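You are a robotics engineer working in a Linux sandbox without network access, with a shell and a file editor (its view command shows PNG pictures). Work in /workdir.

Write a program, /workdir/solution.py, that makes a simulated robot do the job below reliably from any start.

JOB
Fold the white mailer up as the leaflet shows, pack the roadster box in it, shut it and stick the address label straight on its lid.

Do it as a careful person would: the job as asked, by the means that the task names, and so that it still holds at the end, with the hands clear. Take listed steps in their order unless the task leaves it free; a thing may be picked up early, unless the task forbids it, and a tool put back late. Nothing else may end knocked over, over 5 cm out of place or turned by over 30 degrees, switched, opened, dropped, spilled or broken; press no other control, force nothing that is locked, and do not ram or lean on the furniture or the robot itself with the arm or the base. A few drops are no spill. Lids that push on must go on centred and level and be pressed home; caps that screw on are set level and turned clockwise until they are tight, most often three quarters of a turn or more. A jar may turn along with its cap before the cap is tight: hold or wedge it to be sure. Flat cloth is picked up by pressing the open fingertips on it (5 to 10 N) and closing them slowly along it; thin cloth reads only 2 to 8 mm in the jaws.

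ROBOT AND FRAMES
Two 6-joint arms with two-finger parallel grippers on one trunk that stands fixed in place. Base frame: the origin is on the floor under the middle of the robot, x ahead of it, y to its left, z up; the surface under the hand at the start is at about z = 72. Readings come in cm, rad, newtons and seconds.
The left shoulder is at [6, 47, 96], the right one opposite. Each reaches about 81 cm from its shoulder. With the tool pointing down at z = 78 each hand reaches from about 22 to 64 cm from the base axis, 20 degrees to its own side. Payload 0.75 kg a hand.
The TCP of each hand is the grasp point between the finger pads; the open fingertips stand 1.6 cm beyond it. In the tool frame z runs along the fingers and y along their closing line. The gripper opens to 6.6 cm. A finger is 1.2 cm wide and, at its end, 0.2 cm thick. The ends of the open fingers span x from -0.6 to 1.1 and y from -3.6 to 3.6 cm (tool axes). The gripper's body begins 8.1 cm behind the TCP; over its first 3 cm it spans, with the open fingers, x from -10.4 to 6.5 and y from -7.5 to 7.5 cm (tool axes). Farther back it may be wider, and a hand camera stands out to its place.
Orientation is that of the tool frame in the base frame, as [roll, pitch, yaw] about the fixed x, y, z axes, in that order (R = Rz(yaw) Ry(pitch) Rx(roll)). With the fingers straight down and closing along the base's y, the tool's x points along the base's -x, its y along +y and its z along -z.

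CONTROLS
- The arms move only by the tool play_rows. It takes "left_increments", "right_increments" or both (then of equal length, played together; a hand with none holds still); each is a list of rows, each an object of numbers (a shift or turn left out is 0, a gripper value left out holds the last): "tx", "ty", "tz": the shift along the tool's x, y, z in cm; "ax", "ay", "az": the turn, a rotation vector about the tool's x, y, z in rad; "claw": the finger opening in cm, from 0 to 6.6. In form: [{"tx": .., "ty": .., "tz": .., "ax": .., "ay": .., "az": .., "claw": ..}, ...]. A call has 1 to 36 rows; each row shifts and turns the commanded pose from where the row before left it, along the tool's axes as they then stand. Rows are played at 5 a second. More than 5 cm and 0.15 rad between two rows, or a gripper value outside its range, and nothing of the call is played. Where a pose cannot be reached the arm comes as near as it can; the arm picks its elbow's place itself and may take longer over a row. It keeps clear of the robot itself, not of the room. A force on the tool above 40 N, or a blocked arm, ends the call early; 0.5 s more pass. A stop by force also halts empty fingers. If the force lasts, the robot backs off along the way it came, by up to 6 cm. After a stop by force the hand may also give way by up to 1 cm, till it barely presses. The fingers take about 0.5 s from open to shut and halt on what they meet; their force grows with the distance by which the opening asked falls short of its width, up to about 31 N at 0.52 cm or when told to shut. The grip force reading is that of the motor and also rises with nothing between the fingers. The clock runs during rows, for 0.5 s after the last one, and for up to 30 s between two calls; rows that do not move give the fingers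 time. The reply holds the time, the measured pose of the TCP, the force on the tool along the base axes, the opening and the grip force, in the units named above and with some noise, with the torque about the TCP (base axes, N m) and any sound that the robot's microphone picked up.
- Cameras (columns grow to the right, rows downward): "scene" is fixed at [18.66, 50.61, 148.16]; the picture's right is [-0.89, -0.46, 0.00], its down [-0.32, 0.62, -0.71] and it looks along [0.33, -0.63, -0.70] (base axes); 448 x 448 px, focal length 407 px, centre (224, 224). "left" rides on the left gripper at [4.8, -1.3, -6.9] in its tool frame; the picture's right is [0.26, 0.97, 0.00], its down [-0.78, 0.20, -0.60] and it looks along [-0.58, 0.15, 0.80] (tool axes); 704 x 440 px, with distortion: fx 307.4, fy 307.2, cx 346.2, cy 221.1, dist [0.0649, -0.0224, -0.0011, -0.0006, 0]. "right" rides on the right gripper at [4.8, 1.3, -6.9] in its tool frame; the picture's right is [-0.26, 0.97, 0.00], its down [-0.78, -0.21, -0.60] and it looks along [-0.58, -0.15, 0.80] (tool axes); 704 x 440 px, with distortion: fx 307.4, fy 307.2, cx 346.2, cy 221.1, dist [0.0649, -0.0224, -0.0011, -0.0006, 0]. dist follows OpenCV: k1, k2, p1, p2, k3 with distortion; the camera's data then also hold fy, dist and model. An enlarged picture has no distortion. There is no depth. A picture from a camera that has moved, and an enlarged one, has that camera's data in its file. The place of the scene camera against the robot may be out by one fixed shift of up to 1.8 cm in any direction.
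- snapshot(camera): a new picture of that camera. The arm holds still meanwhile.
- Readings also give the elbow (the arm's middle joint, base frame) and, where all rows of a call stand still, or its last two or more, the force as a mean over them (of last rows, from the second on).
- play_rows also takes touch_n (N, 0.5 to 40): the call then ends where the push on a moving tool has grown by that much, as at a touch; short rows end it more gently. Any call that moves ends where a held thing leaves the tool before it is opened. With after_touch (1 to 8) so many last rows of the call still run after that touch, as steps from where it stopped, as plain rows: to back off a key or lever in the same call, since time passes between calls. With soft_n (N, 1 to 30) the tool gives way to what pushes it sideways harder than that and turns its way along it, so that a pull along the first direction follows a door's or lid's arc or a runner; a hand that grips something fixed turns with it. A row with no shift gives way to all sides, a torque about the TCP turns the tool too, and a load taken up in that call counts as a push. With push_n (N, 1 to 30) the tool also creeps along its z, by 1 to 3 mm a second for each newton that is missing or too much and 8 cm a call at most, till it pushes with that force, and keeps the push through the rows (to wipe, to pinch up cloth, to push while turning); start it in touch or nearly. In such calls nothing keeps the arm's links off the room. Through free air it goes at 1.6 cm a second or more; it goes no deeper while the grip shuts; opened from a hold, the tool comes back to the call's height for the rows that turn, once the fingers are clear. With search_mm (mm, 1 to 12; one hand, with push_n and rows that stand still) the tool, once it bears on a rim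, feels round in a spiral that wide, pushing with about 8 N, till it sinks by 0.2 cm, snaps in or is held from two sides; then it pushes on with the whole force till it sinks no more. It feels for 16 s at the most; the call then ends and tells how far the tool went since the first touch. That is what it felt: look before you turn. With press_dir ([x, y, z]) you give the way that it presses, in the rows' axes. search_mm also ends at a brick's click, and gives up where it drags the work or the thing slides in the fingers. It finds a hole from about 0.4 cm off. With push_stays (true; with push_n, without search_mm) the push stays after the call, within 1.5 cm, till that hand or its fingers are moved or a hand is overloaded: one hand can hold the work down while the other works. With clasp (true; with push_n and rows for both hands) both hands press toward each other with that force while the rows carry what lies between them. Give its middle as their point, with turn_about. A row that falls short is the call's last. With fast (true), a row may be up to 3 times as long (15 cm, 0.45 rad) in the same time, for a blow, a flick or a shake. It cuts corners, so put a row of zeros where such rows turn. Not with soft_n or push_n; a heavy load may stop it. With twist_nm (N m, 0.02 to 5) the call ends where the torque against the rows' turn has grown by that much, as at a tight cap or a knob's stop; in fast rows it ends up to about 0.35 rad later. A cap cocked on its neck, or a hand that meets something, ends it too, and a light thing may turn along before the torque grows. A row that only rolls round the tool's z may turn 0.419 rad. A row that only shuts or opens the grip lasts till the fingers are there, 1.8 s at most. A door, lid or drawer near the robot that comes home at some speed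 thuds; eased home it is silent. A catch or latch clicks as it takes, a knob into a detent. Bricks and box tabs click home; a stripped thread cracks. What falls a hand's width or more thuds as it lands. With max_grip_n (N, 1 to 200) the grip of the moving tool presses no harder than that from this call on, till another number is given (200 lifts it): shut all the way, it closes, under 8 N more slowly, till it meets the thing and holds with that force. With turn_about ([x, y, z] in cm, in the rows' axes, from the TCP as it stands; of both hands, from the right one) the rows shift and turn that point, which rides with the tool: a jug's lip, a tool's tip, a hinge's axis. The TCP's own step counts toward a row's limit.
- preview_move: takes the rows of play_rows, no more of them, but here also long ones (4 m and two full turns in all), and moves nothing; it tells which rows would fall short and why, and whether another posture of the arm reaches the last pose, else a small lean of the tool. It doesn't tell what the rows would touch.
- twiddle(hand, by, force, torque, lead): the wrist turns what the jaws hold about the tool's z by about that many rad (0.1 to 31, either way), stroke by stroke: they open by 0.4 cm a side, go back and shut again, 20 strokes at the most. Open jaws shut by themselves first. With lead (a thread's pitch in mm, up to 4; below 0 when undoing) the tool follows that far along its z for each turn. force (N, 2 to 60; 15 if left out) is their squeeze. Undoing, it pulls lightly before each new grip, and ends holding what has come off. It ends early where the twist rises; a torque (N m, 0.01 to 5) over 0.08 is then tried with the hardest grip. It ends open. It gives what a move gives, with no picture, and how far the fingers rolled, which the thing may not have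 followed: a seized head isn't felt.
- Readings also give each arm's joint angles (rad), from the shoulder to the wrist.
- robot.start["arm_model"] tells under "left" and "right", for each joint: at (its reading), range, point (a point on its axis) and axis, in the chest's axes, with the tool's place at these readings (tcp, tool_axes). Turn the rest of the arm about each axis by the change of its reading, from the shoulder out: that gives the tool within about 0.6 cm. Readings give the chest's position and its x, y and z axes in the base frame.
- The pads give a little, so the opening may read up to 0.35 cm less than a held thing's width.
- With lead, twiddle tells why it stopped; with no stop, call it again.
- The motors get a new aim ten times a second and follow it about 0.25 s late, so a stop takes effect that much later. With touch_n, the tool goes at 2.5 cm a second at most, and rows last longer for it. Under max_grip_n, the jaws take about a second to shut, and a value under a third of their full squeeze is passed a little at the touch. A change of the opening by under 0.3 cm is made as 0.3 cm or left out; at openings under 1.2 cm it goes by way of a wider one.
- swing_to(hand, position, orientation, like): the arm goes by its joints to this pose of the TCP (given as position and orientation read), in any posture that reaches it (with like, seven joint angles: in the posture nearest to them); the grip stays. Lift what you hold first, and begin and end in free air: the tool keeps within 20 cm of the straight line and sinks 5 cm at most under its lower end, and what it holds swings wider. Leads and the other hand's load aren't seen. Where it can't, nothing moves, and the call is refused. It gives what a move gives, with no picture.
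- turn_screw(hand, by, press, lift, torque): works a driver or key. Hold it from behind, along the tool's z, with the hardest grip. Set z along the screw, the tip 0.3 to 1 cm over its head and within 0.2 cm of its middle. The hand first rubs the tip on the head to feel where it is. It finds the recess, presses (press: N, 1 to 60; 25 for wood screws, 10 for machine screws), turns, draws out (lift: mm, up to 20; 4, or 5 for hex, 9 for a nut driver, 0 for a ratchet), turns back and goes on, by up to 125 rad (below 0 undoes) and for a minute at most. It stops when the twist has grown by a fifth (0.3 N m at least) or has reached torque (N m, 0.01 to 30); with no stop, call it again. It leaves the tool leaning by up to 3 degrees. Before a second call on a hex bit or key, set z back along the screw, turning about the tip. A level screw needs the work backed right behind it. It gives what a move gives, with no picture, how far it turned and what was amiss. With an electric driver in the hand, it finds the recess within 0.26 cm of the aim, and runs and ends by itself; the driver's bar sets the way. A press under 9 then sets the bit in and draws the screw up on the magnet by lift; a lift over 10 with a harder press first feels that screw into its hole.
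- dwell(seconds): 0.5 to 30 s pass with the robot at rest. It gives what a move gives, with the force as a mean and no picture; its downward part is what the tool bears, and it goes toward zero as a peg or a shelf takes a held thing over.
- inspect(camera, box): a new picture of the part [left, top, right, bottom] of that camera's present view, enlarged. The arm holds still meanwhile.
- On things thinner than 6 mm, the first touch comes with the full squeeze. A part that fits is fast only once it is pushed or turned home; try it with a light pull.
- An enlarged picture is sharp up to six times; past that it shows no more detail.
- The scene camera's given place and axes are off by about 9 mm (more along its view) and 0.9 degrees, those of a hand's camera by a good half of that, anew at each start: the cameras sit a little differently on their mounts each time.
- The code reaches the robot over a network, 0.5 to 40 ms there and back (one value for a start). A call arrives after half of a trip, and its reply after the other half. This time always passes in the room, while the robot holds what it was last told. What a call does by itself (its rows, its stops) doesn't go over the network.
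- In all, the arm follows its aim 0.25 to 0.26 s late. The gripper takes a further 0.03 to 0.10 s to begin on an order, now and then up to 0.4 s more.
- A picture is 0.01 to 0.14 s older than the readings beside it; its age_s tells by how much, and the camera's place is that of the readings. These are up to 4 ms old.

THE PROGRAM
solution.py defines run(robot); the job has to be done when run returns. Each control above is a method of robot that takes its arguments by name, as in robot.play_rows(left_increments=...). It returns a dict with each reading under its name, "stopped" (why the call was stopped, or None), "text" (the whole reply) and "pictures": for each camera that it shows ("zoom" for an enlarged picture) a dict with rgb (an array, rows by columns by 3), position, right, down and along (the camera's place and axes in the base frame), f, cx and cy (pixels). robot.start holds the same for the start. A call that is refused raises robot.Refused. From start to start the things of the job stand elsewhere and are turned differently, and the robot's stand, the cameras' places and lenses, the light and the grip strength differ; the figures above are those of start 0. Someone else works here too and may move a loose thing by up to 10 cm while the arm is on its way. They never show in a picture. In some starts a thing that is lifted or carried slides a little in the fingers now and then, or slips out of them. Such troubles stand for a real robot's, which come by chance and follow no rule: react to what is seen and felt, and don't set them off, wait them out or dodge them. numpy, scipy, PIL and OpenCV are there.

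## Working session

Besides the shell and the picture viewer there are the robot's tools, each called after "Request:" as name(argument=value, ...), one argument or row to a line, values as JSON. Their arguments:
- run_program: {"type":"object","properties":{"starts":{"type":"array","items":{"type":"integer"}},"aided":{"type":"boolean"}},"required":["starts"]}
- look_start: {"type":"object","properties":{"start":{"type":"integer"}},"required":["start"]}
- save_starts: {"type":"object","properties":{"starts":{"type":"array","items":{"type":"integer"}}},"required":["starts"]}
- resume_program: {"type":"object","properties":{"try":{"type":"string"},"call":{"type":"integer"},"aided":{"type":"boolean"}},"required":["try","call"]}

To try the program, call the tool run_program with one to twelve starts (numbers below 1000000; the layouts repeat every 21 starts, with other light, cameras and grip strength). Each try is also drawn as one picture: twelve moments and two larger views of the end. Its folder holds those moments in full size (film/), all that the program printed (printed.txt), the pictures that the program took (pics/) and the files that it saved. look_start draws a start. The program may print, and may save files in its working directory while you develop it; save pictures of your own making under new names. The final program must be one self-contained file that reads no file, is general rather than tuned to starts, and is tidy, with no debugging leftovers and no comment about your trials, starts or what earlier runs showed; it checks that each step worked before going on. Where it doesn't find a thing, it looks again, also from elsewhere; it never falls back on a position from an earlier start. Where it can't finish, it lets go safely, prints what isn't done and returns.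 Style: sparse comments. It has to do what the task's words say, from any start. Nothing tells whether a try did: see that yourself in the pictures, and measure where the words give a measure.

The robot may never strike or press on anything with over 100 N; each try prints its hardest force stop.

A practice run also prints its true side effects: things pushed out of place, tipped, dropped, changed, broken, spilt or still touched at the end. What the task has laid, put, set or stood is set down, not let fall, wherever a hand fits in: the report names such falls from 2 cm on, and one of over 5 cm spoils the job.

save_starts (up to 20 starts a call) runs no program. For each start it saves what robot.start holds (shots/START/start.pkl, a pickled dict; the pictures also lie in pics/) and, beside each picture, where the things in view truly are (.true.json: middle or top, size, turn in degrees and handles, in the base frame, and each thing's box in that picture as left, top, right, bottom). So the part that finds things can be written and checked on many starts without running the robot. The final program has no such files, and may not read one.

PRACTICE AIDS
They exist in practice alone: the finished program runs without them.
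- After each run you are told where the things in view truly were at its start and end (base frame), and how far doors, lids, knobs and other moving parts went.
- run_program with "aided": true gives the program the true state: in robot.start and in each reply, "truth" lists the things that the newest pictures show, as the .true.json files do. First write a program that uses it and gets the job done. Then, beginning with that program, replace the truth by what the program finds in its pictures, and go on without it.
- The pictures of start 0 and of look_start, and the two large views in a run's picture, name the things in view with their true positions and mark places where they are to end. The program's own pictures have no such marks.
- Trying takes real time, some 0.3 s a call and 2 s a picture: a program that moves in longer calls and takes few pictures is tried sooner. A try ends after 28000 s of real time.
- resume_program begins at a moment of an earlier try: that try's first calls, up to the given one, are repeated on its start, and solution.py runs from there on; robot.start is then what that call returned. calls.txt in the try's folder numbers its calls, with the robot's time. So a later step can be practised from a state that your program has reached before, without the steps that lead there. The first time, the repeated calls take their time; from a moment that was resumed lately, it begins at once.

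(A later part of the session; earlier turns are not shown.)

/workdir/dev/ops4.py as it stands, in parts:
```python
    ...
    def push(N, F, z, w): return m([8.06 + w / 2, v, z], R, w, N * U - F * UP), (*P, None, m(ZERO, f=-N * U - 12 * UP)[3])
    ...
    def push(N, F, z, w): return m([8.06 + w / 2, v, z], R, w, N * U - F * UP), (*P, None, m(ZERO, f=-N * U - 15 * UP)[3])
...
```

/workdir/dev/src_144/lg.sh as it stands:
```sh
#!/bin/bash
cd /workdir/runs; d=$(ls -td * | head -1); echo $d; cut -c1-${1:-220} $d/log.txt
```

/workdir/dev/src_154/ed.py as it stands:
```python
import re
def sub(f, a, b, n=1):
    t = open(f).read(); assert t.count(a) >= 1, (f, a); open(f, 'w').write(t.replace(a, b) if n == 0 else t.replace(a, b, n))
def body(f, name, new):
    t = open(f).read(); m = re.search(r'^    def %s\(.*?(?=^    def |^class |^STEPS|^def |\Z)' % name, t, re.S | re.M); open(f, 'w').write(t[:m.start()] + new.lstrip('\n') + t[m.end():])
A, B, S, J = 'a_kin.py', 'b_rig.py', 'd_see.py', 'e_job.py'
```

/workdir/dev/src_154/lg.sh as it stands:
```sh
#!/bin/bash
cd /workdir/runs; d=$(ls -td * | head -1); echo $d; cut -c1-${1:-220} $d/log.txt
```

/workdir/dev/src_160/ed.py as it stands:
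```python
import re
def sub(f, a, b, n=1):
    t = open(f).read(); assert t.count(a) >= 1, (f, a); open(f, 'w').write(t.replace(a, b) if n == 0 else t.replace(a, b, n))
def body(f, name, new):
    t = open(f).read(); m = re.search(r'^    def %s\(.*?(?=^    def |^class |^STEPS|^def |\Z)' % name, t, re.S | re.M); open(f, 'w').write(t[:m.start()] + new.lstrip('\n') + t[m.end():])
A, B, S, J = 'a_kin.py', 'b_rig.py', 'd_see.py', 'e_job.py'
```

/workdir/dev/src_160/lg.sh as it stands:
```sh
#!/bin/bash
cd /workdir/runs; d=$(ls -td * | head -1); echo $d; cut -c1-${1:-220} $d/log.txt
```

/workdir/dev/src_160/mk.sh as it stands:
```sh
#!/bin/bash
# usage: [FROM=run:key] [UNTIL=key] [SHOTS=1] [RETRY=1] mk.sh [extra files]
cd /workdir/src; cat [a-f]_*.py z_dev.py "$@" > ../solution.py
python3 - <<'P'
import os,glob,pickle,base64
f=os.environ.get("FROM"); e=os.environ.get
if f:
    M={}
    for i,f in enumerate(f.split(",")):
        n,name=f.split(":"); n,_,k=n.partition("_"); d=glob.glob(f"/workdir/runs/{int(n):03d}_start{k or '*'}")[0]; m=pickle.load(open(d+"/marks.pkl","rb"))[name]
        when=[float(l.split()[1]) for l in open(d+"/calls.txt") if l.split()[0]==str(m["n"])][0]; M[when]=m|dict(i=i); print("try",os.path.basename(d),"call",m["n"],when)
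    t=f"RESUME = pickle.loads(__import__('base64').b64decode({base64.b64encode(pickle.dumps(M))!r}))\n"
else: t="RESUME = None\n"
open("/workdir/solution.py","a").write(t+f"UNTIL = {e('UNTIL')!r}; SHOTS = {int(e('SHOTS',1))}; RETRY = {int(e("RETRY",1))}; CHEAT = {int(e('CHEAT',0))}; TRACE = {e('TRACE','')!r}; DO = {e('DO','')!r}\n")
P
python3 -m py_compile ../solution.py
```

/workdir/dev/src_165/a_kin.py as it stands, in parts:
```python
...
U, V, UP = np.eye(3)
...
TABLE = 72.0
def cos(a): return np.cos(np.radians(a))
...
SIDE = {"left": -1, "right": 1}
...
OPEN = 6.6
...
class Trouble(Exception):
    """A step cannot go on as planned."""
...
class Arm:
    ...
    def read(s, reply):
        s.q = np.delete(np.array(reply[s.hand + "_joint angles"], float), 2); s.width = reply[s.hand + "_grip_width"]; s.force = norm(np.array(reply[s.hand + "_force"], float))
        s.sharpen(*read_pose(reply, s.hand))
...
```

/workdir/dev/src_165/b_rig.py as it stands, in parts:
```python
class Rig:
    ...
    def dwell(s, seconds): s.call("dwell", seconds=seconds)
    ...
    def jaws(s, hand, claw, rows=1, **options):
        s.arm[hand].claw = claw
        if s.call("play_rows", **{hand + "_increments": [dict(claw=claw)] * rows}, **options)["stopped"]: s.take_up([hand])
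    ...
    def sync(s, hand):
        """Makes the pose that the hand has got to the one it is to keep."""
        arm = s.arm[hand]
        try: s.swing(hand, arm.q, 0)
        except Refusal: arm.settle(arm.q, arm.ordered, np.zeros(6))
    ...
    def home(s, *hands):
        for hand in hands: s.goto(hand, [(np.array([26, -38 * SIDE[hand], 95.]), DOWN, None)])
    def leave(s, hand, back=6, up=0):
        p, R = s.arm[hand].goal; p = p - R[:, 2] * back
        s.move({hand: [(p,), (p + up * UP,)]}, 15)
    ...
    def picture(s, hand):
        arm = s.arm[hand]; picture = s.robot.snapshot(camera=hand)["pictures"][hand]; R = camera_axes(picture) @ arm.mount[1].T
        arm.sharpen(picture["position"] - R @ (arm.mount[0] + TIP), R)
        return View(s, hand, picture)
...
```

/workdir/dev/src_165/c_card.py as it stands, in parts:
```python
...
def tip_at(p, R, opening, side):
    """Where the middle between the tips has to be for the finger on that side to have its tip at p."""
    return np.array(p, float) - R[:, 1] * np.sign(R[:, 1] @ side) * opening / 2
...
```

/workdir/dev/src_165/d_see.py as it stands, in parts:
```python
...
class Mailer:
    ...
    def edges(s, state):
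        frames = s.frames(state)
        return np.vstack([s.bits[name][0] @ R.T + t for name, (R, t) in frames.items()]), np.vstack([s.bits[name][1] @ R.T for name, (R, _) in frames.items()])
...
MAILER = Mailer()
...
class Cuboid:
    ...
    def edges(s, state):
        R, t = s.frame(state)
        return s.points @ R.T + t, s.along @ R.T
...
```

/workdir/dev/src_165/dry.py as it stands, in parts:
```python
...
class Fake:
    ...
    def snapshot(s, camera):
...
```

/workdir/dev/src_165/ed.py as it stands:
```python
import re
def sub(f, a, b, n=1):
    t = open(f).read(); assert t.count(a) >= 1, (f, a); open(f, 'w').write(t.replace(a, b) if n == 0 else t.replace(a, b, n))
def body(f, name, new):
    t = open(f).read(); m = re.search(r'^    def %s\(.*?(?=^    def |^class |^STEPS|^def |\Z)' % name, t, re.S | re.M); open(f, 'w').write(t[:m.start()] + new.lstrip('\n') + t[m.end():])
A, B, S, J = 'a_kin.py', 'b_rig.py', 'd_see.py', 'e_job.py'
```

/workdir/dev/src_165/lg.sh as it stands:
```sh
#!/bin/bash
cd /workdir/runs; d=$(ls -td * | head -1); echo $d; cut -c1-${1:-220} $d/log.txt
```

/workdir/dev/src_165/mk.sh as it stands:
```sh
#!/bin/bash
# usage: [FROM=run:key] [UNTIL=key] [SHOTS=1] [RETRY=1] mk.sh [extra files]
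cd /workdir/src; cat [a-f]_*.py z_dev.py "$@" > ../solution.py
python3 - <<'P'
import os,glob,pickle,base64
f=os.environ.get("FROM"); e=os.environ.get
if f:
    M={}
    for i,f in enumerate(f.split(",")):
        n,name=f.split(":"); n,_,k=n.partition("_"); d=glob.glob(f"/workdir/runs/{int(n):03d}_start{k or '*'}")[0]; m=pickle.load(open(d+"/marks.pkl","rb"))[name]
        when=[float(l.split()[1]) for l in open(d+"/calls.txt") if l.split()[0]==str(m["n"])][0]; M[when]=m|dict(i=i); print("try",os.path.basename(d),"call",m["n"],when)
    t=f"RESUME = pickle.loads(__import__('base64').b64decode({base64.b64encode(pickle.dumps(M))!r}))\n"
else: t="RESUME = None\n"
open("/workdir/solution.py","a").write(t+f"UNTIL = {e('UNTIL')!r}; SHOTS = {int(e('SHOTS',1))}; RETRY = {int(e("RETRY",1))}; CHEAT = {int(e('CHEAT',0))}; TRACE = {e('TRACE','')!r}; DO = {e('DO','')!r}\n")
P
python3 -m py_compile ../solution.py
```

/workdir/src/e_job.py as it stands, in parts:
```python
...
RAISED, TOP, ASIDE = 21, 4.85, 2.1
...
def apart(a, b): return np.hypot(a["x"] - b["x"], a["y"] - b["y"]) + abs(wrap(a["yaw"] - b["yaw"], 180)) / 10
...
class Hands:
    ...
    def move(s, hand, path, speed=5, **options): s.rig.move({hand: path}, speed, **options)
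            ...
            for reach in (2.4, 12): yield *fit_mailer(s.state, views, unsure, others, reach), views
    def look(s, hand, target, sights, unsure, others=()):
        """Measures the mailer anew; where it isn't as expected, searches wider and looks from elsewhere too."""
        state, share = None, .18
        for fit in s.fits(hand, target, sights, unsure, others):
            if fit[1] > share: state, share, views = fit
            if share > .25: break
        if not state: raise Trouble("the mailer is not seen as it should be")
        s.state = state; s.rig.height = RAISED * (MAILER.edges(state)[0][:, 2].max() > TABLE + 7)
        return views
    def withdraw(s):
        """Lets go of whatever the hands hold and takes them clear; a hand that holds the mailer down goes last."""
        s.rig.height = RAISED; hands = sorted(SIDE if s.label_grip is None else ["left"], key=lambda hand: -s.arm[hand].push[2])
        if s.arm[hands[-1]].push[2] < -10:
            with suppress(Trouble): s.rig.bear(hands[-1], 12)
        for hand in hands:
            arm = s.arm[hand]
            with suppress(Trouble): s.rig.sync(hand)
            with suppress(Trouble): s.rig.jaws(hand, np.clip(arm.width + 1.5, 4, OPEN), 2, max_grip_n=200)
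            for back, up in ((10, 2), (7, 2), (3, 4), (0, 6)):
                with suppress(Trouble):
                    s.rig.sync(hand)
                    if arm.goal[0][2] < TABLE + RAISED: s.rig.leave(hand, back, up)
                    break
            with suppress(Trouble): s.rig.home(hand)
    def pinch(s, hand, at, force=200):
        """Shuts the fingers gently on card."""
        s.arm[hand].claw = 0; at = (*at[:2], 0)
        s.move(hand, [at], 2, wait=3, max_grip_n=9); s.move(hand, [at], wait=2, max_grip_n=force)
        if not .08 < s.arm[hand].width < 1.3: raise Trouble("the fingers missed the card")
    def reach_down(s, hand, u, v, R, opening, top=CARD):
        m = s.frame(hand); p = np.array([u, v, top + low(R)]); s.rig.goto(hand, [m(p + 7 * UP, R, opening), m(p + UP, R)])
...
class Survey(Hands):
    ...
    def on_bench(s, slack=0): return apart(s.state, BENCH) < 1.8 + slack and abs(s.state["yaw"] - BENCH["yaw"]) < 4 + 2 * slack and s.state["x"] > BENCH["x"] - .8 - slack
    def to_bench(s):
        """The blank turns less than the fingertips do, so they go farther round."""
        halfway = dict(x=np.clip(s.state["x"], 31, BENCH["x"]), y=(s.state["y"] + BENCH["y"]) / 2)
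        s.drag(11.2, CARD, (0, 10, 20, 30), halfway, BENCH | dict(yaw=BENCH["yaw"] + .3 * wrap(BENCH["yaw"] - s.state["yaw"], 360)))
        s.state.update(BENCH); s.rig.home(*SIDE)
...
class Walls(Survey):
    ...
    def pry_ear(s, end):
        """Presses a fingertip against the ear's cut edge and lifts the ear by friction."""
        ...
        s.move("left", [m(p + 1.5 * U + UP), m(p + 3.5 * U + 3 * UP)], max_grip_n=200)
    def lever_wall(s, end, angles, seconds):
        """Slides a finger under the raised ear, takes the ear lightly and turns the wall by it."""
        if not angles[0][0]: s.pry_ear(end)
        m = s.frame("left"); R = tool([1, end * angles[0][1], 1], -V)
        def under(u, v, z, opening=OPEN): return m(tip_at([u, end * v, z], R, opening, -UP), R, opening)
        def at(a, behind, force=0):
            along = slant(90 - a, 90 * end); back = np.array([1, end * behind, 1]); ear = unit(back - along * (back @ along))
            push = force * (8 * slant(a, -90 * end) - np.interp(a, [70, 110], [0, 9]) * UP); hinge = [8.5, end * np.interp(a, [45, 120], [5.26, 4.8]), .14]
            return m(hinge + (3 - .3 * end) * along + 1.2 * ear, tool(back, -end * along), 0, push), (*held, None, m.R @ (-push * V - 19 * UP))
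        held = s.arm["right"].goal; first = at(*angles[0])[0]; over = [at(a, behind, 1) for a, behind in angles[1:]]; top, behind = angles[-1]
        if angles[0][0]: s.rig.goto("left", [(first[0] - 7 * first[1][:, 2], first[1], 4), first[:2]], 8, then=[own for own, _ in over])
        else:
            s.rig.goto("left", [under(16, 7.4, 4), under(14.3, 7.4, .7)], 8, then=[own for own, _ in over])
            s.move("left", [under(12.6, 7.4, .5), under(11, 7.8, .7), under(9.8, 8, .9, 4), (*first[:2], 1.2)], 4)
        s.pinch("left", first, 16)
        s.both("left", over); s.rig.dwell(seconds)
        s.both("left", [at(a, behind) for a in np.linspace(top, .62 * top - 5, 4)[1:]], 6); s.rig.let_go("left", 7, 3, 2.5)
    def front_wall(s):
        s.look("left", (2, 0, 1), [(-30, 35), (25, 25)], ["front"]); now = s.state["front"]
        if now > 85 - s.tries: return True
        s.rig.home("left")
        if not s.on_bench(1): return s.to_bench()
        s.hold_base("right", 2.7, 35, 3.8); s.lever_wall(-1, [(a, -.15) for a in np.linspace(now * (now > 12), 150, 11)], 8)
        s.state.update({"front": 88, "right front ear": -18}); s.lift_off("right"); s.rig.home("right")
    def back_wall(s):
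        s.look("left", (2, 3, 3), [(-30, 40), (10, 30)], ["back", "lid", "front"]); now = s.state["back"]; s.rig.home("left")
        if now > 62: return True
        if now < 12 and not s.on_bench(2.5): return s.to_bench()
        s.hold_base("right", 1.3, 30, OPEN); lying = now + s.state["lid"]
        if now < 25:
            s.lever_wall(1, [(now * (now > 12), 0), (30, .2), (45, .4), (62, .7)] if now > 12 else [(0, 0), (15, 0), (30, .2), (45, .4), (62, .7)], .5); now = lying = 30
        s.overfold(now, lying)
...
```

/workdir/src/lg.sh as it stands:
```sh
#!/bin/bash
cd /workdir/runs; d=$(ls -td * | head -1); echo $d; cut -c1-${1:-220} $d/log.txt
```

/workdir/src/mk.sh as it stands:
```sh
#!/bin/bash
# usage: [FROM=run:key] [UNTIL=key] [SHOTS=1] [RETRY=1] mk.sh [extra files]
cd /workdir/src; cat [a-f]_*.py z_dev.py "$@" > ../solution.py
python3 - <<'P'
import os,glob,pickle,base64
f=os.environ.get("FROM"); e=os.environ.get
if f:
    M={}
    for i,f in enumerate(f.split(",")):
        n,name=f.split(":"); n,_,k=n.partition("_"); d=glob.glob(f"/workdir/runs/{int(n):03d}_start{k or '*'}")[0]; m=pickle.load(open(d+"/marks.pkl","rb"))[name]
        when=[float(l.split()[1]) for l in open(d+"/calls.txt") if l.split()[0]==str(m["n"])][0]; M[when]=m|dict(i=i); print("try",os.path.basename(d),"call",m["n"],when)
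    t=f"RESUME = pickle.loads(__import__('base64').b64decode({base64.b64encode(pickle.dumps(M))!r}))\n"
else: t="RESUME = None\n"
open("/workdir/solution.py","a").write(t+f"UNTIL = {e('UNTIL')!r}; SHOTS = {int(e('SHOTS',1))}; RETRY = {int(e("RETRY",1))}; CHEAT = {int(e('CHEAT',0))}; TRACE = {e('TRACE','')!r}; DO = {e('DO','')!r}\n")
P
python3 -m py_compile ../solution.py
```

```bash
cd /workdir/src; python3 - <<'P'
exec(open('ed.py').read())
sub(B,"""        arm = s.arm[hand]; picture = s.robot.snapshot(camera=hand)""","""        \"\"\"A picture is older than its readings, so the arm first comes to rest.\"\"\"
        s.dwell(.5); arm = s.arm[hand]; picture = s.robot.snapshot(camera=hand)""")
body(J,"withdraw",'''    def withdraw(s):
        """Lets go of whatever the hands hold and takes them clear; a hand that holds the mailer down goes last."""
        s.rig.height = RAISED; hands = sorted(SIDE if s.label_grip is None else ["left"], key=lambda hand: -s.arm[hand].push[2]); holder = s.arm[hands[-1]]
        if holder.push[2] < -10:
            goal = holder.goal
            with suppress(Trouble): s.rig.sync(hands[-1]); s.move(hands[-1], [(*goal, None, -12 * UP)], 4)
        for hand in hands:
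            arm = s.arm[hand]
            with suppress(Trouble): s.rig.sync(hand); s.slide_out(hand)
            with suppress(Trouble): s.rig.jaws(hand, np.clip(arm.width + 1.5, 4, OPEN), 2, max_grip_n=200)
            for back, up in ((10, 2), (7, 2), (3, 4), (0, 6)):
                with suppress(Trouble):
                    s.rig.sync(hand)
                    if arm.goal[0][2] < TABLE + RAISED: s.rig.leave(hand, back, up)
                    break
            with suppress(Trouble): s.rig.home(hand)
    def slide_out(s, hand):
        """A finger that may lie under card leaves level, or it would lift the card and take it along."""
        arm = s.arm[hand]; p, R = arm.goal
        if arm.width > 3 and R[2, 2] > -cos(40) and tip_at(p, R, arm.width, UP)[2] < TABLE + 1.2: s.move(hand, [(p - 7 * R[:, 2] * [1, 1, 0],)], 6)
''')
sub(J,"if now < 12 and not s.on_bench(2.5): return s.to_bench()","if not s.on_bench(2.5 if now < 12 else 5): return s.to_bench()")
P
git diff --stat 2>/dev/null; grep -n "def slide_out" -B3 -A5 e_job.py | cut -c1-150; grep -n "def picture" -A4 b_rig.py
FROM=169_94:back_wall DO='
for h in SIDE: s.arm[h].read(D.robot.start); s.arm[h].ordered = s.arm[h].q; at(h); log(s.arm[h].force)
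shot("begin")
a = s.arm["right"]; R = lean(30, 0); a.goal = s.frame("right")([0, 1.3, CARD + low(R)], R)[:2]; a.push = -23 * UP; s.arm["left"].claw = OPEN
s.withdraw(); shot("withdrawn")
THEN="back_wall"' UNTIL=left_side TRACE=withdraw,slide_out,leave ./mk.sh
```

```text
60-                    if arm.goal[0][2] < TABLE + RAISED: s.rig.leave(hand, back, up)
61-                    break
62-            with suppress(Trouble): s.rig.home(hand)
63:    def slide_out(s, hand):
64-        """A finger that may lie under card leaves level, or it would lift the card and take it along."""
65-        arm = s.arm[hand]; p, R = arm.goal
66-        if arm.width > 3 and R[2, 2] > -cos(40) and tip_at(p, R, arm.width, UP)[2] < TABLE + 1.2: s.move(hand, [(p - 7 * R[:, 2] * [1, 1, 0],)], 6)
67-    def pinch(s, hand, at, force=200):
68-        """Shuts the fingers gently on card."""
155:    def picture(s, hand):
156-        """A picture is older than its readings, so the arm first comes to rest."""
157-        s.dwell(.5); arm = s.arm[hand]; picture = s.robot.snapshot(camera=hand)["pictures"][hand]; R = camera_axes(picture) @ arm.mount[1].T
158-        arm.sharpen(picture["position"] - R @ (arm.mount[0] + TIP), R)
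159-        return View(s, hand, picture)
try 169_start94 call 239 339.0
```

Request:
resume_program(
  try="168_start94",
  call=239,
  aided=true,
)

```text
start 94: the program ran to its end; ended at 571 s after 136 calls; force stops 1, the hardest at 40 N; side effects: none; picture: runs/170_start94/film.png
truly, at the start (base frame, cm): white mailer middle [42.3, -16.0, 72.1], turned -102.0 degrees; roadster box middle [48.9, 16.5, 73.7], turned -46.0 degrees; white mailer inside top [42.7, -16.1, 72.3], turned -102.0 degrees; address label middle [53.9, -44.5, 79.5], turned -69.0 degrees; white mailer left front ear middle [37.1, -3.9, 72.1], turned to -0.0 degrees (shut 90.0, open 0.0); white mailer left inner wall middle [45.6, 0.3, 72.1], turned to 0.0 degrees (shut 90.0, open 0.0); white mailer left wall top middle [45.1, -2.3, 72.1], turned to 0.0 degrees (shut 90.0, open 0.0); white mailer left outer wall middle [44.5, -5.0, 72.1], turned to -0.0 degrees (shut 90.0, open 0.0); white mailer right inner wall middle [39.0, -32.3, 72.1], turned to 0.0 degrees (shut 90.0, open 0.0); white mailer right wall top middle [39.5, -29.7, 72.1], turned to 0.0 degrees (shut 90.0, open 0.0); label feeder middle [57.9, -43.0, 75.7], turned -69.0 degrees; white mailer right outer wall middle [40.0, -27.0, 72.1], turned to -0.0 degrees (shut 90.0, open 0.0); white mailer front wall middle [34.8, -14.5, 72.1], turned to 0.0 degrees (shut 90.0, open 0.0); white mailer right back ear middle [47.5, -28.0, 72.1], turned to 0.0 degrees (shut 90.0, open 0.0); white mailer left back ear middle [51.8, -7.0, 72.1], turned to 0.0 degrees (shut 90.0, open 0.0); white mailer right front ear middle [32.8, -25.0, 72.1], turned to -0.0 degrees (shut 90.0, open 0.0)
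truly, at the end (base frame, cm): white mailer middle [33.0, -0.1, 72.1], turned -88.0 degrees; roadster box middle [55.5, 21.2, 73.7], turned -87.0 degrees; white mailer inside top [33.4, -0.1, 72.3], turned -88.0 degrees; address label middle [53.9, -44.5, 79.5], turned -69.0 degrees; white mailer right inner wall middle [33.4, -16.8, 72.4], turned to 0.9 degrees (shut 90.0, open 0.0); white mailer left inner wall middle [32.5, 16.5, 72.3], turned to 0.2 degrees (shut 90.0, open 0.0); white mailer right wall top middle [33.3, -14.1, 72.2], turned to 0.8 degrees (shut 90.0, open 0.0); white mailer right front ear middle [27.1, -10.9, 74.4], turned to -20.5 degrees (shut 90.0, open 0.0); white mailer right lid wing middle [42.0, -9.3, 81.4], turned to 0.9 degrees (shut 90.0, open 0.0); white mailer left wall top middle [32.6, 13.9, 72.2], turned to 0.9 degrees (shut 90.0, open 0.0); white mailer left front ear middle [27.5, 10.5, 74.4], turned to 3.6 degrees (shut 90.0, open 0.0); white mailer right outer wall middle [33.3, -11.4, 72.2], turned to 1.0 degrees (shut 90.0, open 0.0); white mailer right back ear middle [39.0, -10.7, 74.3], turned to -1.3 degrees (shut 90.0, open 0.0); white mailer left lid wing middle [41.5, 9.5, 81.4], turned to 0.1 degrees (shut 90.0, open 0.0); white mailer left outer wall middle [32.6, 11.1, 72.2], turned to 0.5 degrees (shut 90.0, open 0.0); white mailer left back ear middle [38.2, 10.8, 74.4], turned to 5.2 degrees (shut 90.0, open 0.0)
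truly, parts that move: white mailer left front ear turns from 90 (shut) to 0 (open) degrees: -0 at the start, -33.1 to 67.2 on the way, 3.6 at the end; white mailer left inner wall turns from 90 (shut) to 0 (open) degrees: 0 at the start, 0 to 0.2 on the way, 0.2 at the end; white mailer left wall top turns from 90 (shut) to 0 (open) degrees: 0 at the start, 0 to 1 on the way, 0.9 at the end; white mailer left outer wall turns from 90 (shut) to 0 (open) degrees: -0 at the start, -0.5 to 0.5 on the way, 0.5 at the end; white mailer right inner wall turns from 90 (shut) to 0 (open) degrees: 0 at the start, 0 to 3.1 on the way, 0.9 at the end; white mailer right wall top turns from 90 (shut) to 0 (open) degrees: 0 at the start, 0 to 4.2 on the way, 0.8 at the end; white mailer right outer wall turns from 90 (shut) to 0 (open) degrees: -0 at the start, -0.1 to 14.9 on the way, 1 at the end; white mailer front wall turns from 90 (shut) to 0 (open) degrees: 0 at the start, 0 to 149.5 on the way, 88 at the end
```

```bash
cd /workdir/src; ./lg.sh 200; cd ../runs/170_start94; ls d0*.png | head -4; python3 -c "
from PIL import Image; import glob, numpy as np
f=sorted(glob.glob('d0*.png'))[:2]; Image.fromarray(np.hstack([np.array(Image.open(x)) for x in f])).save('/workdir/v/a.png')"
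```

```text
170_start94
     l tip [10.49  8.54  2.05] err [  4.49   6.91 -20.85] w 3.08
9.656086163658648
     r tip [0.81 1.42 0.66] err [-34.79  11.78 -22.34] w 6.56
21.40794245134268
  [240] begin: x=35.6 y=-3.1 yaw=-91 F=88 LFE=4 LBE=6 RFE=-20 RO=1
     242 withdraw r [0.5 1.4 0.7] e[0.5 0.1 0.1] w5.3 x=35.4 
     244 slide_out l [13.7 7.6 3. ] e[-1.8 -0.7 1. ] w6.5 x=35.0 y=0.7 yaw=-89 LBE=2 
     247 leave l [19.1 6.3 11.7] e[-1.9 -1.4 -0.2] w6.5 x=34.4 y=6.6 yaw=-85 F=99 LBE=-2 RFE=-27 RBE=13 RO=15 RT=4 RI=3 tilt[ 3.8  5.8 -2.1] 
     254 leave r [4.2 1.1 11.9] e[-0.1 0. 0.3] w6.6 x=35.4 y=6.9 yaw=-86 F=88 B=2 lid=2 LBE=3 RFE=-21 RBE=1 RW=1 RO=4 RT=1 RI=1 
  [258] withdrawn: 
== back_wall @258 sim 370 real 20 cpu 1
  fit 268 r2.4 -0.04 x=35.4+2.58 y=6.9-6.70 yaw=-86+1.4 B=2+12 LBE=3-5 RO=4-3 | F=89 B=14 lid=-0
  fit 268 r12 0.12 x=35.4+1.39 y=6.9-0.48 yaw=-86-5.6 F=88+9 LBE=3-5 | F=97 B=1 lid=1
  fit 278 r2.4 -0.03 x=35.4+0.79 y=6.9-5.32 yaw=-86-0.3 F=88-11 B=2+30 LBE=3-5 | F=78 B=32 lid=2
  fit 278 r12 0.36 x=35.4+0.48 y=6.9+0.02 yaw=-86-1.0 F=88-11 B=2+17 lid=2-8 LBE=3-5 | F=78 B=19 lid=-6
  [295] drag: x=34.9 y=-0.8 yaw=-88 B=-0 lid=7 RO=1
  fit 306 r2.4 0.53 x=34.9+0.19 y=-0.8+0.12 yaw=-88-1.2 LBE=3-3 | F=88 B=1 lid=-1
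  [326] pry_ear 1: lid=0 LBE=26
  [334] pinch left: LBE=43
     340 leave l [14.2 10.2 9.6] e[0.1 -0. 0.2] w2.5 B=27 LBE=12 
  [341] lever_wall 1: 
  [349] pinch left: B=55 lid=6 LW=1
     359 leave l [13.1 8.5 17.3] e[-0.3 0.1 0.4] w4.0 x=33.6 y=-1.1 B=77 lid=-16 LBE=5 LW=0 RBE=-1 
  [360] overfold 30 30: 
  fit 371 r2.4 0.42 x=33.6+0.17 y=-1.1+0.13 yaw=-88-1.4 F=88+3 | F=91 B=78 lid=-16
== left_side @374 sim 571 real 216 cpu 32
  label u 45.10 v 19.34 z 7.50 yaw 19 lid -16 flap -0
== end @375 sim 571 real 216 cpu 32
d0240.png
d0258.png
d0295.png
d0326.png
```

View /workdir/v/a.png

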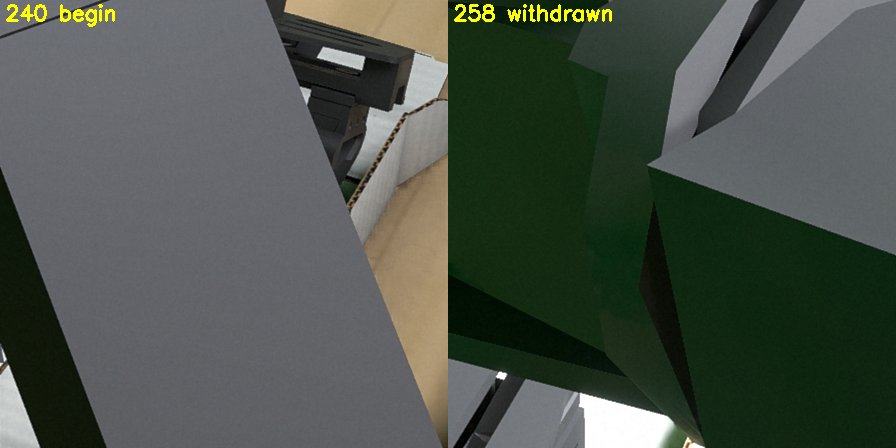

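```bash
cd /workdir/src; python3 - <<'P'
exec(open('ed.py').read())
sub(J,"def look(s, hand, target, sights, unsure, others=()):","def look(s, hand, target, sights, unsure, others=(), again=True):")
sub(J,"""        s.state = state; s.rig.height = RAISED * (MAILER.edges(state)[0][:, 2].max() > TABLE + 7)
        return views""","""        moved = apart(state, s.state) > 4; s.state = state; s.rig.height = RAISED * (MAILER.edges(state)[0][:, 2].max() > TABLE + 7)
        return s.look(hand, target, sights, unsure, others, False) if moved and again else views""")
sub(J,'''    def lever_wall(s, end, angles, seconds):''','''    def raise_ear(s, end):
        """Pries till the ear is seen to stand high enough for a finger to get under it."""
        ear = "left back ear" if end > 0 else "left front ear"
        for _ in range(3):
            s.pry_ear(end); s.state[ear] = 20; s.look("left", (8, 2 * end, 1), [(-30, 35), (25, 25)], [ear])
            if s.state[ear] > 16: return
        raise Trouble(f"the {ear} does not lift")
    def lever_wall(s, end, angles, seconds):''')
sub(J,"if not angles[0][0]: s.pry_ear(end)","if not angles[0][0]: s.raise_ear(end)")
sub(J,'''s.state.update({"front": 88, "right front ear": -18})''','''s.state.update({"front": 88, "left front ear": 2, "right front ear": -18})''')
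P
./mk.sh
```

```text
(no output)
```

Request:
run_program(
  starts=[94,92,88,100,101,102,103,104,105,106,107,108],
  aided=true,
)

```text
start 94: the program ran to its end; ended at 1296 s after 929 calls; force stops 0; side effects: none; picture: runs/171_start94/film.png
truly, at the start (base frame, cm): white mailer middle [42.3, -16.0, 72.1], turned -102.0 degrees; roadster box middle [48.9, 16.5, 73.7], turned -46.0 degrees; white mailer inside top [42.7, -16.1, 72.3], turned -102.0 degrees; address label middle [53.9, -44.5, 79.5], turned -69.0 degrees; white mailer left front ear middle [37.1, -3.9, 72.1], turned to -0.0 degrees (shut 90.0, open 0.0); white mailer left inner wall middle [45.6, 0.3, 72.1], turned to 0.0 degrees (shut 90.0, open 0.0); white mailer left wall top middle [45.1, -2.3, 72.1], turned to 0.0 degrees (shut 90.0, open 0.0); white mailer left outer wall middle [44.5, -5.0, 72.1], turned to -0.0 degrees (shut 90.0, open 0.0); white mailer right inner wall middle [39.0, -32.3, 72.1], turned to 0.0 degrees (shut 90.0, open 0.0); white mailer right wall top middle [39.5, -29.7, 72.1], turned to 0.0 degrees (shut 90.0, open 0.0); label feeder middle [57.9, -43.0, 75.7], turned -69.0 degrees; white mailer right outer wall middle [40.0, -27.0, 72.1], turned to -0.0 degrees (shut 90.0, open 0.0); white mailer front wall middle [34.8, -14.5, 72.1], turned to 0.0 degrees (shut 90.0, open 0.0); white mailer right back ear middle [47.5, -28.0, 72.1], turned to 0.0 degrees (shut 90.0, open 0.0); white mailer left back ear middle [51.8, -7.0, 72.1], turned to 0.0 degrees (shut 90.0, open 0.0); white mailer right front ear middle [32.8, -25.0, 72.1], turned to -0.0 degrees (shut 90.0, open 0.0)
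truly, at the end (base frame, cm): white mailer middle [39.0, 0.2, 72.1], turned -89.0 degrees; white mailer inside top [39.4, 0.2, 72.3], turned -89.0 degrees; address label middle [39.3, -1.8, 76.9], turned -88.0 degrees; white mailer right wall top middle [39.2, -8.3, 76.9], turned to 91.8 degrees (shut 90.0, open 0.0); white mailer left wall top middle [38.8, 8.7, 77.0], turned to 84.1 degrees (shut 90.0, open 0.0); white mailer right outer wall middle [39.3, -8.7, 74.6], turned to 89.4 degrees (shut 90.0, open 0.0); white mailer left front ear middle [35.8, 8.6, 74.4], turned to 89.4 degrees (shut 90.0, open 0.0); label feeder middle [57.9, -43.0, 75.7], turned -69.0 degrees; white mailer right inner wall middle [39.2, -8.0, 74.6], turned to 87.4 degrees (shut 90.0, open 0.0); white mailer right lid wing middle [39.2, -7.5, 75.0], turned to 90.3 degrees (shut 90.0, open 0.0); white mailer left outer wall middle [38.8, 9.0, 74.6], turned to 89.4 degrees (shut 90.0, open 0.0); white mailer left inner wall middle [38.8, 8.3, 74.7], turned to 95.0 degrees (shut 90.0, open 0.0); white mailer left lid wing middle [38.8, 7.9, 75.0], turned to 89.9 degrees (shut 90.0, open 0.0); white mailer front wall middle [33.8, 0.0, 74.5], turned to 89.3 degrees (shut 90.0, open 0.0); white mailer tuck flap middle [34.1, 0.0, 74.4], turned to 88.0 degrees (shut 90.0, open 0.0); white mailer lid middle [39.1, 0.2, 76.7], turned to 91.4 degrees (shut 90.0, open 0.0)
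truly, parts that move: white mailer left front ear turns from 90 (shut) to 0 (open) degrees: -0 at the start, -31.1 to 132.8 on the way, 89.4 at the end; white mailer left inner wall turns from 90 (shut) to 0 (open) degrees: 0 at the start, 0 to 100.4 on the way, 95 at the end; white mailer left wall top turns from 90 (shut) to 0 (open) degrees: 0 at the start, 0 to 98.7 on the way, 84.1 at the end; white mailer left outer wall turns from 90 (shut) to 0 (open) degrees: -0 at the start, -0.1 to 90.5 on the way, 89.4 at the end; white mailer right inner wall turns from 90 (shut) to 0 (open) degrees: 0 at the start, 0 to 99.3 on the way, 87.4 at the end; white mailer right wall top turns from 90 (shut) to 0 (open) degrees: 0 at the start, 0 to 99.2 on the way, 91.8 at the end; white mailer right outer wall turns from 90 (shut) to 0 (open) degrees: -0 at the start, -0.1 to 90.5 on the way, 89.4 at the end; white mailer front wall turns from 90 (shut) to 0 (open) degrees: 0 at the start, 0 to 149.1 on the way, 89.3 at the end

start 92: the program ran to its end; ended at 1162 s after 854 calls; force stops 0; side effects: none; picture: runs/171_start92/film.png
truly, at the start (base frame, cm): white mailer middle [37.9, -1.5, 72.1], turned -85.0 degrees; roadster box middle [53.6, 31.9, 73.7], turned 41.0 degrees; white mailer inside top [38.3, -1.5, 72.3], turned -85.0 degrees; address label middle [52.9, -34.6, 79.5], turned -79.0 degrees; white mailer right front ear middle [31.3, -12.9, 72.1], turned to -0.0 degrees (shut 90.0, open 0.0); white mailer right outer wall middle [38.9, -12.7, 72.1], turned to -0.0 degrees (shut 90.0, open 0.0); white mailer right wall top middle [39.1, -15.4, 72.1], turned to 0.0 degrees (shut 90.0, open 0.0); white mailer right inner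 wall middle [39.4, -18.1, 72.1], turned to 0.0 degrees (shut 90.0, open 0.0); white mailer left wall top middle [36.6, 12.4, 72.1], turned to 0.0 degrees (shut 90.0, open 0.0); white mailer left outer wall middle [36.9, 9.7, 72.1], turned to -0.0 degrees (shut 90.0, open 0.0); white mailer left inner wall middle [36.4, 15.1, 72.1], turned to 0.0 degrees (shut 90.0, open 0.0); white mailer left front ear middle [29.4, 8.5, 72.1], turned to -0.0 degrees (shut 90.0, open 0.0); white mailer front wall middle [30.3, -2.2, 72.1], turned to 0.0 degrees (shut 90.0, open 0.0); white mailer left back ear middle [44.4, 9.9, 72.1], turned to 0.0 degrees (shut 90.0, open 0.0); white mailer right back ear middle [46.3, -11.5, 72.1], turned to 0.0 degrees (shut 90.0, open 0.0); white mailer back wall middle [45.5, -0.8, 72.1], turned to -0.0 degrees (shut 90.0, open 0.0)
truly, at the end (base frame, cm): white mailer middle [40.0, -0.6, 72.1], turned -90.0 degrees; white mailer inside top [40.4, -0.6, 72.3], turned -90.0 degrees; address label middle [40.6, -2.8, 76.9], turned -90.0 degrees; label feeder middle [57.1, -33.7, 75.7], turned -79.0 degrees; white mailer right wall top middle [40.0, -9.2, 77.0], turned to 88.9 degrees (shut 90.0, open 0.0); white mailer left wall top middle [40.0, 7.9, 77.0], turned to 82.6 degrees (shut 90.0, open 0.0); white mailer right outer wall middle [40.0, -9.5, 74.6], turned to 89.4 degrees (shut 90.0, open 0.0); white mailer right inner wall middle [40.0, -8.8, 74.6], turned to 90.3 degrees (shut 90.0, open 0.0); white mailer right lid wing middle [40.1, -8.4, 75.0], turned to 89.2 degrees (shut 90.0, open 0.0); white mailer left outer wall middle [40.0, 8.2, 74.6], turned to 89.4 degrees (shut 90.0, open 0.0); white mailer left inner wall middle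 [40.0, 7.5, 74.7], turned to 96.5 degrees (shut 90.0, open 0.0); white mailer left lid wing middle [40.0, 7.1, 75.0], turned to 88.7 degrees (shut 90.0, open 0.0); red price sign middle [34.0, -75.0, 73.7], turned -90.0 degrees; white mailer front wall middle [34.7, -0.7, 74.5], turned to 89.3 degrees (shut 90.0, open 0.0); white mailer tuck flap middle [35.0, -0.7, 74.4], turned to 88.0 degrees (shut 90.0, open 0.0); white mailer lid middle [40.1, -0.6, 76.7], turned to 91.4 degrees (shut 90.0, open 0.0)
truly, parts that move: white mailer right front ear turns from 90 (shut) to 0 (open) degrees: -0 at the start, -39.4 to 137.9 on the way, 89.4 at the end; white mailer right outer wall turns from 90 (shut) to 0 (open) degrees: -0 at the start, -0 to 90.5 on the way, 89.4 at the end; white mailer right wall top turns from 90 (shut) to 0 (open) degrees: 0 at the start, 0 to 98.7 on the way, 88.9 at the end; white mailer right inner wall turns from 90 (shut) to 0 (open) degrees: 0 at the start, 0 to 108.4 on the way, 90.3 at the end; white mailer left wall top turns from 90 (shut) to 0 (open) degrees: 0 at the start, 0 to 98.3 on the way, 82.6 at the end; white mailer left outer wall turns from 90 (shut) to 0 (open) degrees: -0 at the start, -0 to 90.5 on the way, 89.4 at the end; white mailer left inner wall turns from 90 (shut) to 0 (open) degrees: 0 at the start, 0 to 110.2 on the way, 96.5 at the end; white mailer left front ear turns from 90 (shut) to 0 (open) degrees: -0 at the start, -32.1 to 134.3 on the way, 89.4 at the end

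start 88: the program ran to its end; ended at 1273 s after 942 calls; force stops 0; side effects: none; picture: runs/171_start88/film.png
truly, at the start (base frame, cm): white mailer middle [37.1, -18.5, 72.1], turned -36.0 degrees; roadster box middle [49.3, 21.7, 73.7], turned 88.0 degrees; white mailer inside top [37.3, -18.1, 72.3], turned -36.0 degrees; address label middle [41.1, -39.3, 79.5], turned -119.0 degrees; label feeder middle [44.9, -41.4, 75.7], turned -119.0 degrees; white mailer right front ear middle [41.4, -30.9, 72.1], turned to -0.0 degrees (shut 90.0, open 0.0); white mailer front wall middle [32.6, -24.6, 72.1], turned to 0.0 degrees (shut 90.0, open 0.0); white mailer right outer wall middle [46.2, -25.1, 72.1], turned to -0.0 degrees (shut 90.0, open 0.0); white mailer right wall top middle [48.4, -26.7, 72.1], turned to 0.0 degrees (shut 90.0, open 0.0); white mailer right inner wall middle [50.6, -28.3, 72.1], turned to 0.0 degrees (shut 90.0, open 0.0); white mailer left lid wing middle [38.5, -0.6, 72.1], turned to 0.0 degrees (shut 90.0, open 0.0); white mailer left back ear middle [32.8, -6.1, 72.1], turned to 0.0 degrees (shut 90.0, open 0.0); white mailer right back ear middle [50.2, -18.7, 72.1], turned to 0.0 degrees (shut 90.0, open 0.0); white mailer lid middle [46.0, -6.2, 72.1], turned to -0.0 degrees (shut 90.0, open 0.0); white mailer left front ear middle [24.0, -18.2, 72.1], turned to -0.0 degrees (shut 90.0, open 0.0); white mailer tuck flap middle [50.2, -0.5, 72.1], turned to 0.0 degrees (shut 90.0, open 0.0)
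truly, at the end (base frame, cm): white mailer middle [40.1, -1.6, 72.1], turned -91.0 degrees; white mailer inside top [40.5, -1.6, 72.3], turned -91.0 degrees; address label middle [40.5, -3.5, 76.9], turned -91.0 degrees; label feeder middle [44.9, -41.4, 75.7], turned -119.0 degrees; white mailer right wall top middle [39.9, -10.1, 76.9], turned to 93.3 degrees (shut 90.0, open 0.0); white mailer right outer wall middle [39.9, -10.5, 74.6], turned to 89.4 degrees (shut 90.0, open 0.0); white mailer left wall top middle [40.3, 6.9, 77.0], turned to 81.3 degrees (shut 90.0, open 0.0); white mailer right inner wall middle [39.9, -9.8, 74.6], turned to 85.9 degrees (shut 90.0, open 0.0); white mailer right lid wing middle [40.0, -9.4, 75.0], turned to 88.6 degrees (shut 90.0, open 0.0); white mailer left outer wall middle [40.3, 7.2, 74.6], turned to 89.5 degrees (shut 90.0, open 0.0); white mailer left inner wall middle [40.3, 6.5, 74.7], turned to 97.8 degrees (shut 90.0, open 0.0); white mailer left lid wing middle [40.3, 6.1, 75.0], turned to 90.1 degrees (shut 90.0, open 0.0); white mailer front wall middle [34.8, -1.5, 74.5], turned to 89.3 degrees (shut 90.0, open 0.0); white mailer tuck flap middle [35.1, -1.5, 74.4], turned to 88.0 degrees (shut 90.0, open 0.0); white mailer lid middle [40.2, -1.6, 76.7], turned to 91.4 degrees (shut 90.0, open 0.0)
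truly, parts that move: white mailer right front ear turns from 90 (shut) to 0 (open) degrees: -0 at the start, -40.1 to 138.8 on the way, 89.4 at the end; white mailer front wall turns from 90 (shut) to 0 (open) degrees: 0 at the start, 0 to 149.4 on the way, 89.3 at the end; white mailer right outer wall turns from 90 (shut) to 0 (open) degrees: -0 at the start, -0.1 to 90.5 on the way, 89.4 at the end; white mailer right wall top turns from 90 (shut) to 0 (open) degrees: 0 at the start, 0 to 98.7 on the way, 93.3 at the end; white mailer right inner wall turns from 90 (shut) to 0 (open) degrees: 0 at the start, 0 to 101.9 on the way, 85.9 at the end; white mailer left lid wing turns from 90 (shut) to 0 (open) degrees: 0 at the start, 0 to 168.8 on the way, 90.1 at the end; white mailer left back ear turns from 90 (shut) to 0 (open) degrees: 0 at the start, -5.2 to 141.2 on the way, 89.5 at the end; white mailer right back ear turns from 90 (shut) to 0 (open) degrees: 0 at the start, -1.2 to 138.2 on the way, 89.4 at the end

start 100: the program ran to its end; ended at 1209 s after 878 calls; force stops 0; side effects: none; picture: runs/171_start100/film.png
truly, at the start (base frame, cm): white mailer middle [31.0, -11.9, 72.1], turned -121.0 degrees; roadster box middle [48.2, 21.9, 73.7], turned -100.0 degrees; white mailer inside top [31.3, -12.1, 72.3], turned -121.0 degrees; address label middle [54.7, -40.7, 79.5], turned -107.0 degrees; white mailer left wall top middle [38.1, 0.1, 72.1], turned to 0.0 degrees (shut 90.0, open 0.0); white mailer left inner wall middle [39.5, 2.5, 72.1], turned to 0.0 degrees (shut 90.0, open 0.0); white mailer left front ear middle [30.0, 1.2, 72.1], turned to -0.0 degrees (shut 90.0, open 0.0); white mailer left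 outer wall middle [36.7, -2.2, 72.1], turned to -0.0 degrees (shut 90.0, open 0.0); white mailer left back ear middle [42.9, -6.5, 72.1], turned to 0.0 degrees (shut 90.0, open 0.0); red price sign middle [24.0, -85.0, 73.7], turned -90.0 degrees; white mailer front wall middle [24.4, -8.0, 72.1], turned to 0.0 degrees (shut 90.0, open 0.0); green size sign middle [32.0, -85.0, 73.7], turned -90.0 degrees; white mailer back wall middle [37.5, -15.8, 72.1], turned to -0.0 degrees (shut 90.0, open 0.0); white mailer left lid wing middle [48.9, -11.6, 72.1], turned to 0.0 degrees (shut 90.0, open 0.0); white mailer lid middle [44.0, -19.6, 72.1], turned to -0.0 degrees (shut 90.0, open 0.0); white mailer right front ear middle [19.0, -17.3, 72.1], turned to -0.0 degrees (shut 90.0, open 0.0)
truly, at the end (base frame, cm): white mailer middle [40.0, -0.5, 72.1], turned -91.0 degrees; white mailer inside top [40.4, -0.5, 72.3], turned -91.0 degrees; address label middle [40.2, -2.6, 76.9], turned -91.0 degrees; white mailer right wall top middle [39.8, -9.1, 77.0], turned to 86.8 degrees (shut 90.0, open 0.0); white mailer left wall top middle [40.2, 8.0, 77.0], turned to 84.8 degrees (shut 90.0, open 0.0); white mailer right outer wall middle [39.8, -9.4, 74.6], turned to 89.4 degrees (shut 90.0, open 0.0); white mailer right inner wall middle [39.8, -8.7, 74.6], turned to 92.3 degrees (shut 90.0, open 0.0); label feeder middle [58.8, -41.9, 75.7], turned -107.0 degrees; white mailer right lid wing middle [39.8, -8.3, 75.0], turned to 89.0 degrees (shut 90.0, open 0.0); white mailer left outer wall middle [40.2, 8.3, 74.6], turned to 89.4 degrees (shut 90.0, open 0.0); white mailer left inner wall middle [40.2, 7.6, 74.7], turned to 94.3 degrees (shut 90.0, open 0.0);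 white mailer left lid wing middle [40.2, 7.2, 75.0], turned to 88.8 degrees (shut 90.0, open 0.0); white mailer front wall middle [34.7, -0.4, 74.5], turned to 89.3 degrees (shut 90.0, open 0.0); white mailer tuck flap middle [35.0, -0.4, 74.4], turned to 88.0 degrees (shut 90.0, open 0.0); white mailer lid middle [40.1, -0.5, 76.7], turned to 91.4 degrees (shut 90.0, open 0.0)
truly, parts that move: white mailer left wall top turns from 90 (shut) to 0 (open) degrees: 0 at the start, 0 to 98.4 on the way, 84.8 at the end; white mailer left inner wall turns from 90 (shut) to 0 (open) degrees: 0 at the start, 0 to 102.6 on the way, 94.3 at the end; white mailer left front ear turns from 90 (shut) to 0 (open) degrees: -0 at the start, -30.7 to 134.2 on the way, 89.4 at the end; white mailer left outer wall turns from 90 (shut) to 0 (open) degrees: -0 at the start, -0 to 90.5 on the way, 89.4 at the end; white mailer left back ear turns from 90 (shut) to 0 (open) degrees: 0 at the start, -6.1 to 140.7 on the way, 89.4 at the end; white mailer front wall turns from 90 (shut) to 0 (open) degrees: 0 at the start, 0 to 148.9 on the way, 89.3 at the end; white mailer back wall turns from 90 (shut) to 0 (open) degrees: -0 at the start, -0 to 135.5 on the way, 91.1 at the end; white mailer left lid wing turns from 90 (shut) to 0 (open) degrees: 0 at the start, 0 to 167 on the way, 88.8 at the end

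start 101: the program ran to its end; ended at 1249 s after 927 calls; force stops 1, the hardest at 40 N; side effects: none; picture: runs/171_start101/film.png
truly, at the start (base frame, cm): white mailer middle [36.6, -10.0, 72.1], turned -119.0 degrees; roadster box middle [51.1, 19.2, 73.7], turned -19.0 degrees; white mailer inside top [37.0, -10.2, 72.3], turned -119.0 degrees; address label middle [46.9, -38.4, 79.5], turned -56.0 degrees; white mailer left front ear middle [35.4, 3.1, 72.1], turned to -0.0 degrees (shut 90.0, open 0.0); white mailer left inner wall middle [44.8, 4.5, 72.1], turned to 0.0 degrees (shut 90.0, open 0.0); white mailer left wall top middle [43.5, 2.2, 72.1], turned to 0.0 degrees (shut 90.0, open 0.0); white mailer left outer wall middle [42.2, -0.2, 72.1], turned to -0.0 degrees (shut 90.0, open 0.0); label feeder middle [50.4, -36.0, 75.7], turned -56.0 degrees; white mailer front wall middle [30.0, -6.2, 72.1], turned to 0.0 degrees (shut 90.0, open 0.0); white mailer right lid wing middle [45.3, -25.7, 72.1], turned to 0.0 degrees (shut 90.0, open 0.0); white mailer right back ear middle [37.9, -23.0, 72.1], turned to 0.0 degrees (shut 90.0, open 0.0); white mailer left back ear middle [48.5, -4.3, 72.1], turned to 0.0 degrees (shut 90.0, open 0.0); white mailer right inner wall middle [28.4, -24.5, 72.1], turned to 0.0 degrees (shut 90.0, open 0.0); white mailer right wall top middle [29.8, -22.2, 72.1], turned to 0.0 degrees (shut 90.0, open 0.0); white mailer right outer wall middle [31.1, -19.8, 72.1], turned to -0.0 degrees (shut 90.0, open 0.0)
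truly, at the end (base frame, cm): white mailer middle [41.1, -0.6, 72.1], turned -90.0 degrees; white mailer inside top [41.5, -0.6, 72.3], turned -90.0 degrees; address label middle [41.7, -2.8, 76.9], turned -90.0 degrees; label feeder middle [50.5, -36.0, 75.7], turned -56.0 degrees; white mailer right wall top middle [41.1, -9.1, 77.0], turned to 88.9 degrees (shut 90.0, open 0.0); white mailer left wall top middle [41.0, 7.9, 77.0], turned to 82.8 degrees (shut 90.0, open 0.0); white mailer right outer wall middle [41.1, -9.5, 74.6], turned to 89.4 degrees (shut 90.0, open 0.0); white mailer right inner wall middle [41.1, -8.7, 74.6], turned to 90.3 degrees (shut 90.0, open 0.0); white mailer right lid wing middle [41.1, -8.3, 75.0], turned to 88.6 degrees (shut 90.0, open 0.0); white mailer left outer wall middle [41.0, 8.2, 74.6], turned to 89.4 degrees (shut 90.0, open 0.0); white mailer left inner wall middle [41.0, 7.5, 74.7], turned to 96.2 degrees (shut 90.0, open 0.0); white mailer left lid wing middle [41.0, 7.1, 75.0], turned to 89.7 degrees (shut 90.0, open 0.0); white mailer front wall middle [35.8, -0.6, 74.5], turned to 89.4 degrees (shut 90.0, open 0.0); white mailer tuck flap middle [36.1, -0.7, 74.4], turned to 88.0 degrees (shut 90.0, open 0.0); white mailer lid middle [41.1, -0.6, 76.7], turned to 91.4 degrees (shut 90.0, open 0.0)
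truly, parts that move: white mailer left front ear turns from 90 (shut) to 0 (open) degrees: -0 at the start, -32.5 to 135.4 on the way, 89.4 at the end; white mailer left inner wall turns from 90 (shut) to 0 (open) degrees: 0 at the start, 0 to 109 on the way, 96.2 at the end; white mailer left wall top turns from 90 (shut) to 0 (open) degrees: 0 at the start, 0 to 98.7 on the way, 82.8 at the end; white mailer left outer wall turns from 90 (shut) to 0 (open) degrees: -0 at the start, -0 to 90.5 on the way, 89.4 at the end; white mailer front wall turns from 90 (shut) to 0 (open) degrees: 0 at the start, 0 to 149.3 on the way, 89.4 at the end; white mailer right lid wing turns from 90 (shut) to 0 (open) degrees: 0 at the start, 0 to 164.4 on the way, 88.6 at the end; white mailer right back ear turns from 90 (shut) to 0 (open) degrees: 0 at the start, -1.4 to 138.3 on the way, 89.4 at the end; white mailer left back ear turns from 90 (shut) to 0 (open) degrees: 0 at the start, -7 to 141.3 on the way, 89.5 at the end

start 102: the program ran to its end; ended at 1186 s after 865 calls; force stops 1, the hardest at 40 N; side effects: none; picture: runs/171_start102/film.png
truly, at the start (base frame, cm): white mailer middle [32.9, -2.8, 72.1], turned -75.0 degrees; roadster box middle [56.7, 20.2, 73.7], turned -138.0 degrees; white mailer inside top [33.3, -2.7, 72.3], turned -75.0 degrees; address label middle [52.7, -31.4, 79.5], turned -125.0 degrees; white mailer right inner wall middle [37.3, -18.9, 72.1], turned to 0.0 degrees (shut 90.0, open 0.0); white mailer right wall top middle [36.6, -16.3, 72.1], turned to 0.0 degrees (shut 90.0, open 0.0); white mailer right outer wall middle [35.8, -13.6, 72.1], turned to -0.0 degrees (shut 90.0, open 0.0);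 white mailer right front ear middle [28.5, -15.1, 72.1], turned to -0.0 degrees (shut 90.0, open 0.0); white mailer right back ear middle [43.0, -11.2, 72.1], turned to 0.0 degrees (shut 90.0, open 0.0); label feeder middle [56.2, -33.8, 75.7], turned -125.0 degrees; white mailer front wall middle [25.5, -4.8, 72.1], turned to 0.0 degrees (shut 90.0, open 0.0); white mailer right lid wing middle [50.1, -7.9, 72.1], turned to 0.0 degrees (shut 90.0, open 0.0); white mailer back wall middle [40.3, -0.8, 72.1], turned to -0.0 degrees (shut 90.0, open 0.0); white mailer lid middle [47.5, 1.2, 72.1], turned to -0.0 degrees (shut 90.0, open 0.0); white mailer left front ear middle [22.8, 5.6, 72.1], turned to -0.0 degrees (shut 90.0, open 0.0); white mailer left outer wall middle [30.0, 8.1, 72.1], turned to -0.0 degrees (shut 90.0, open 0.0)
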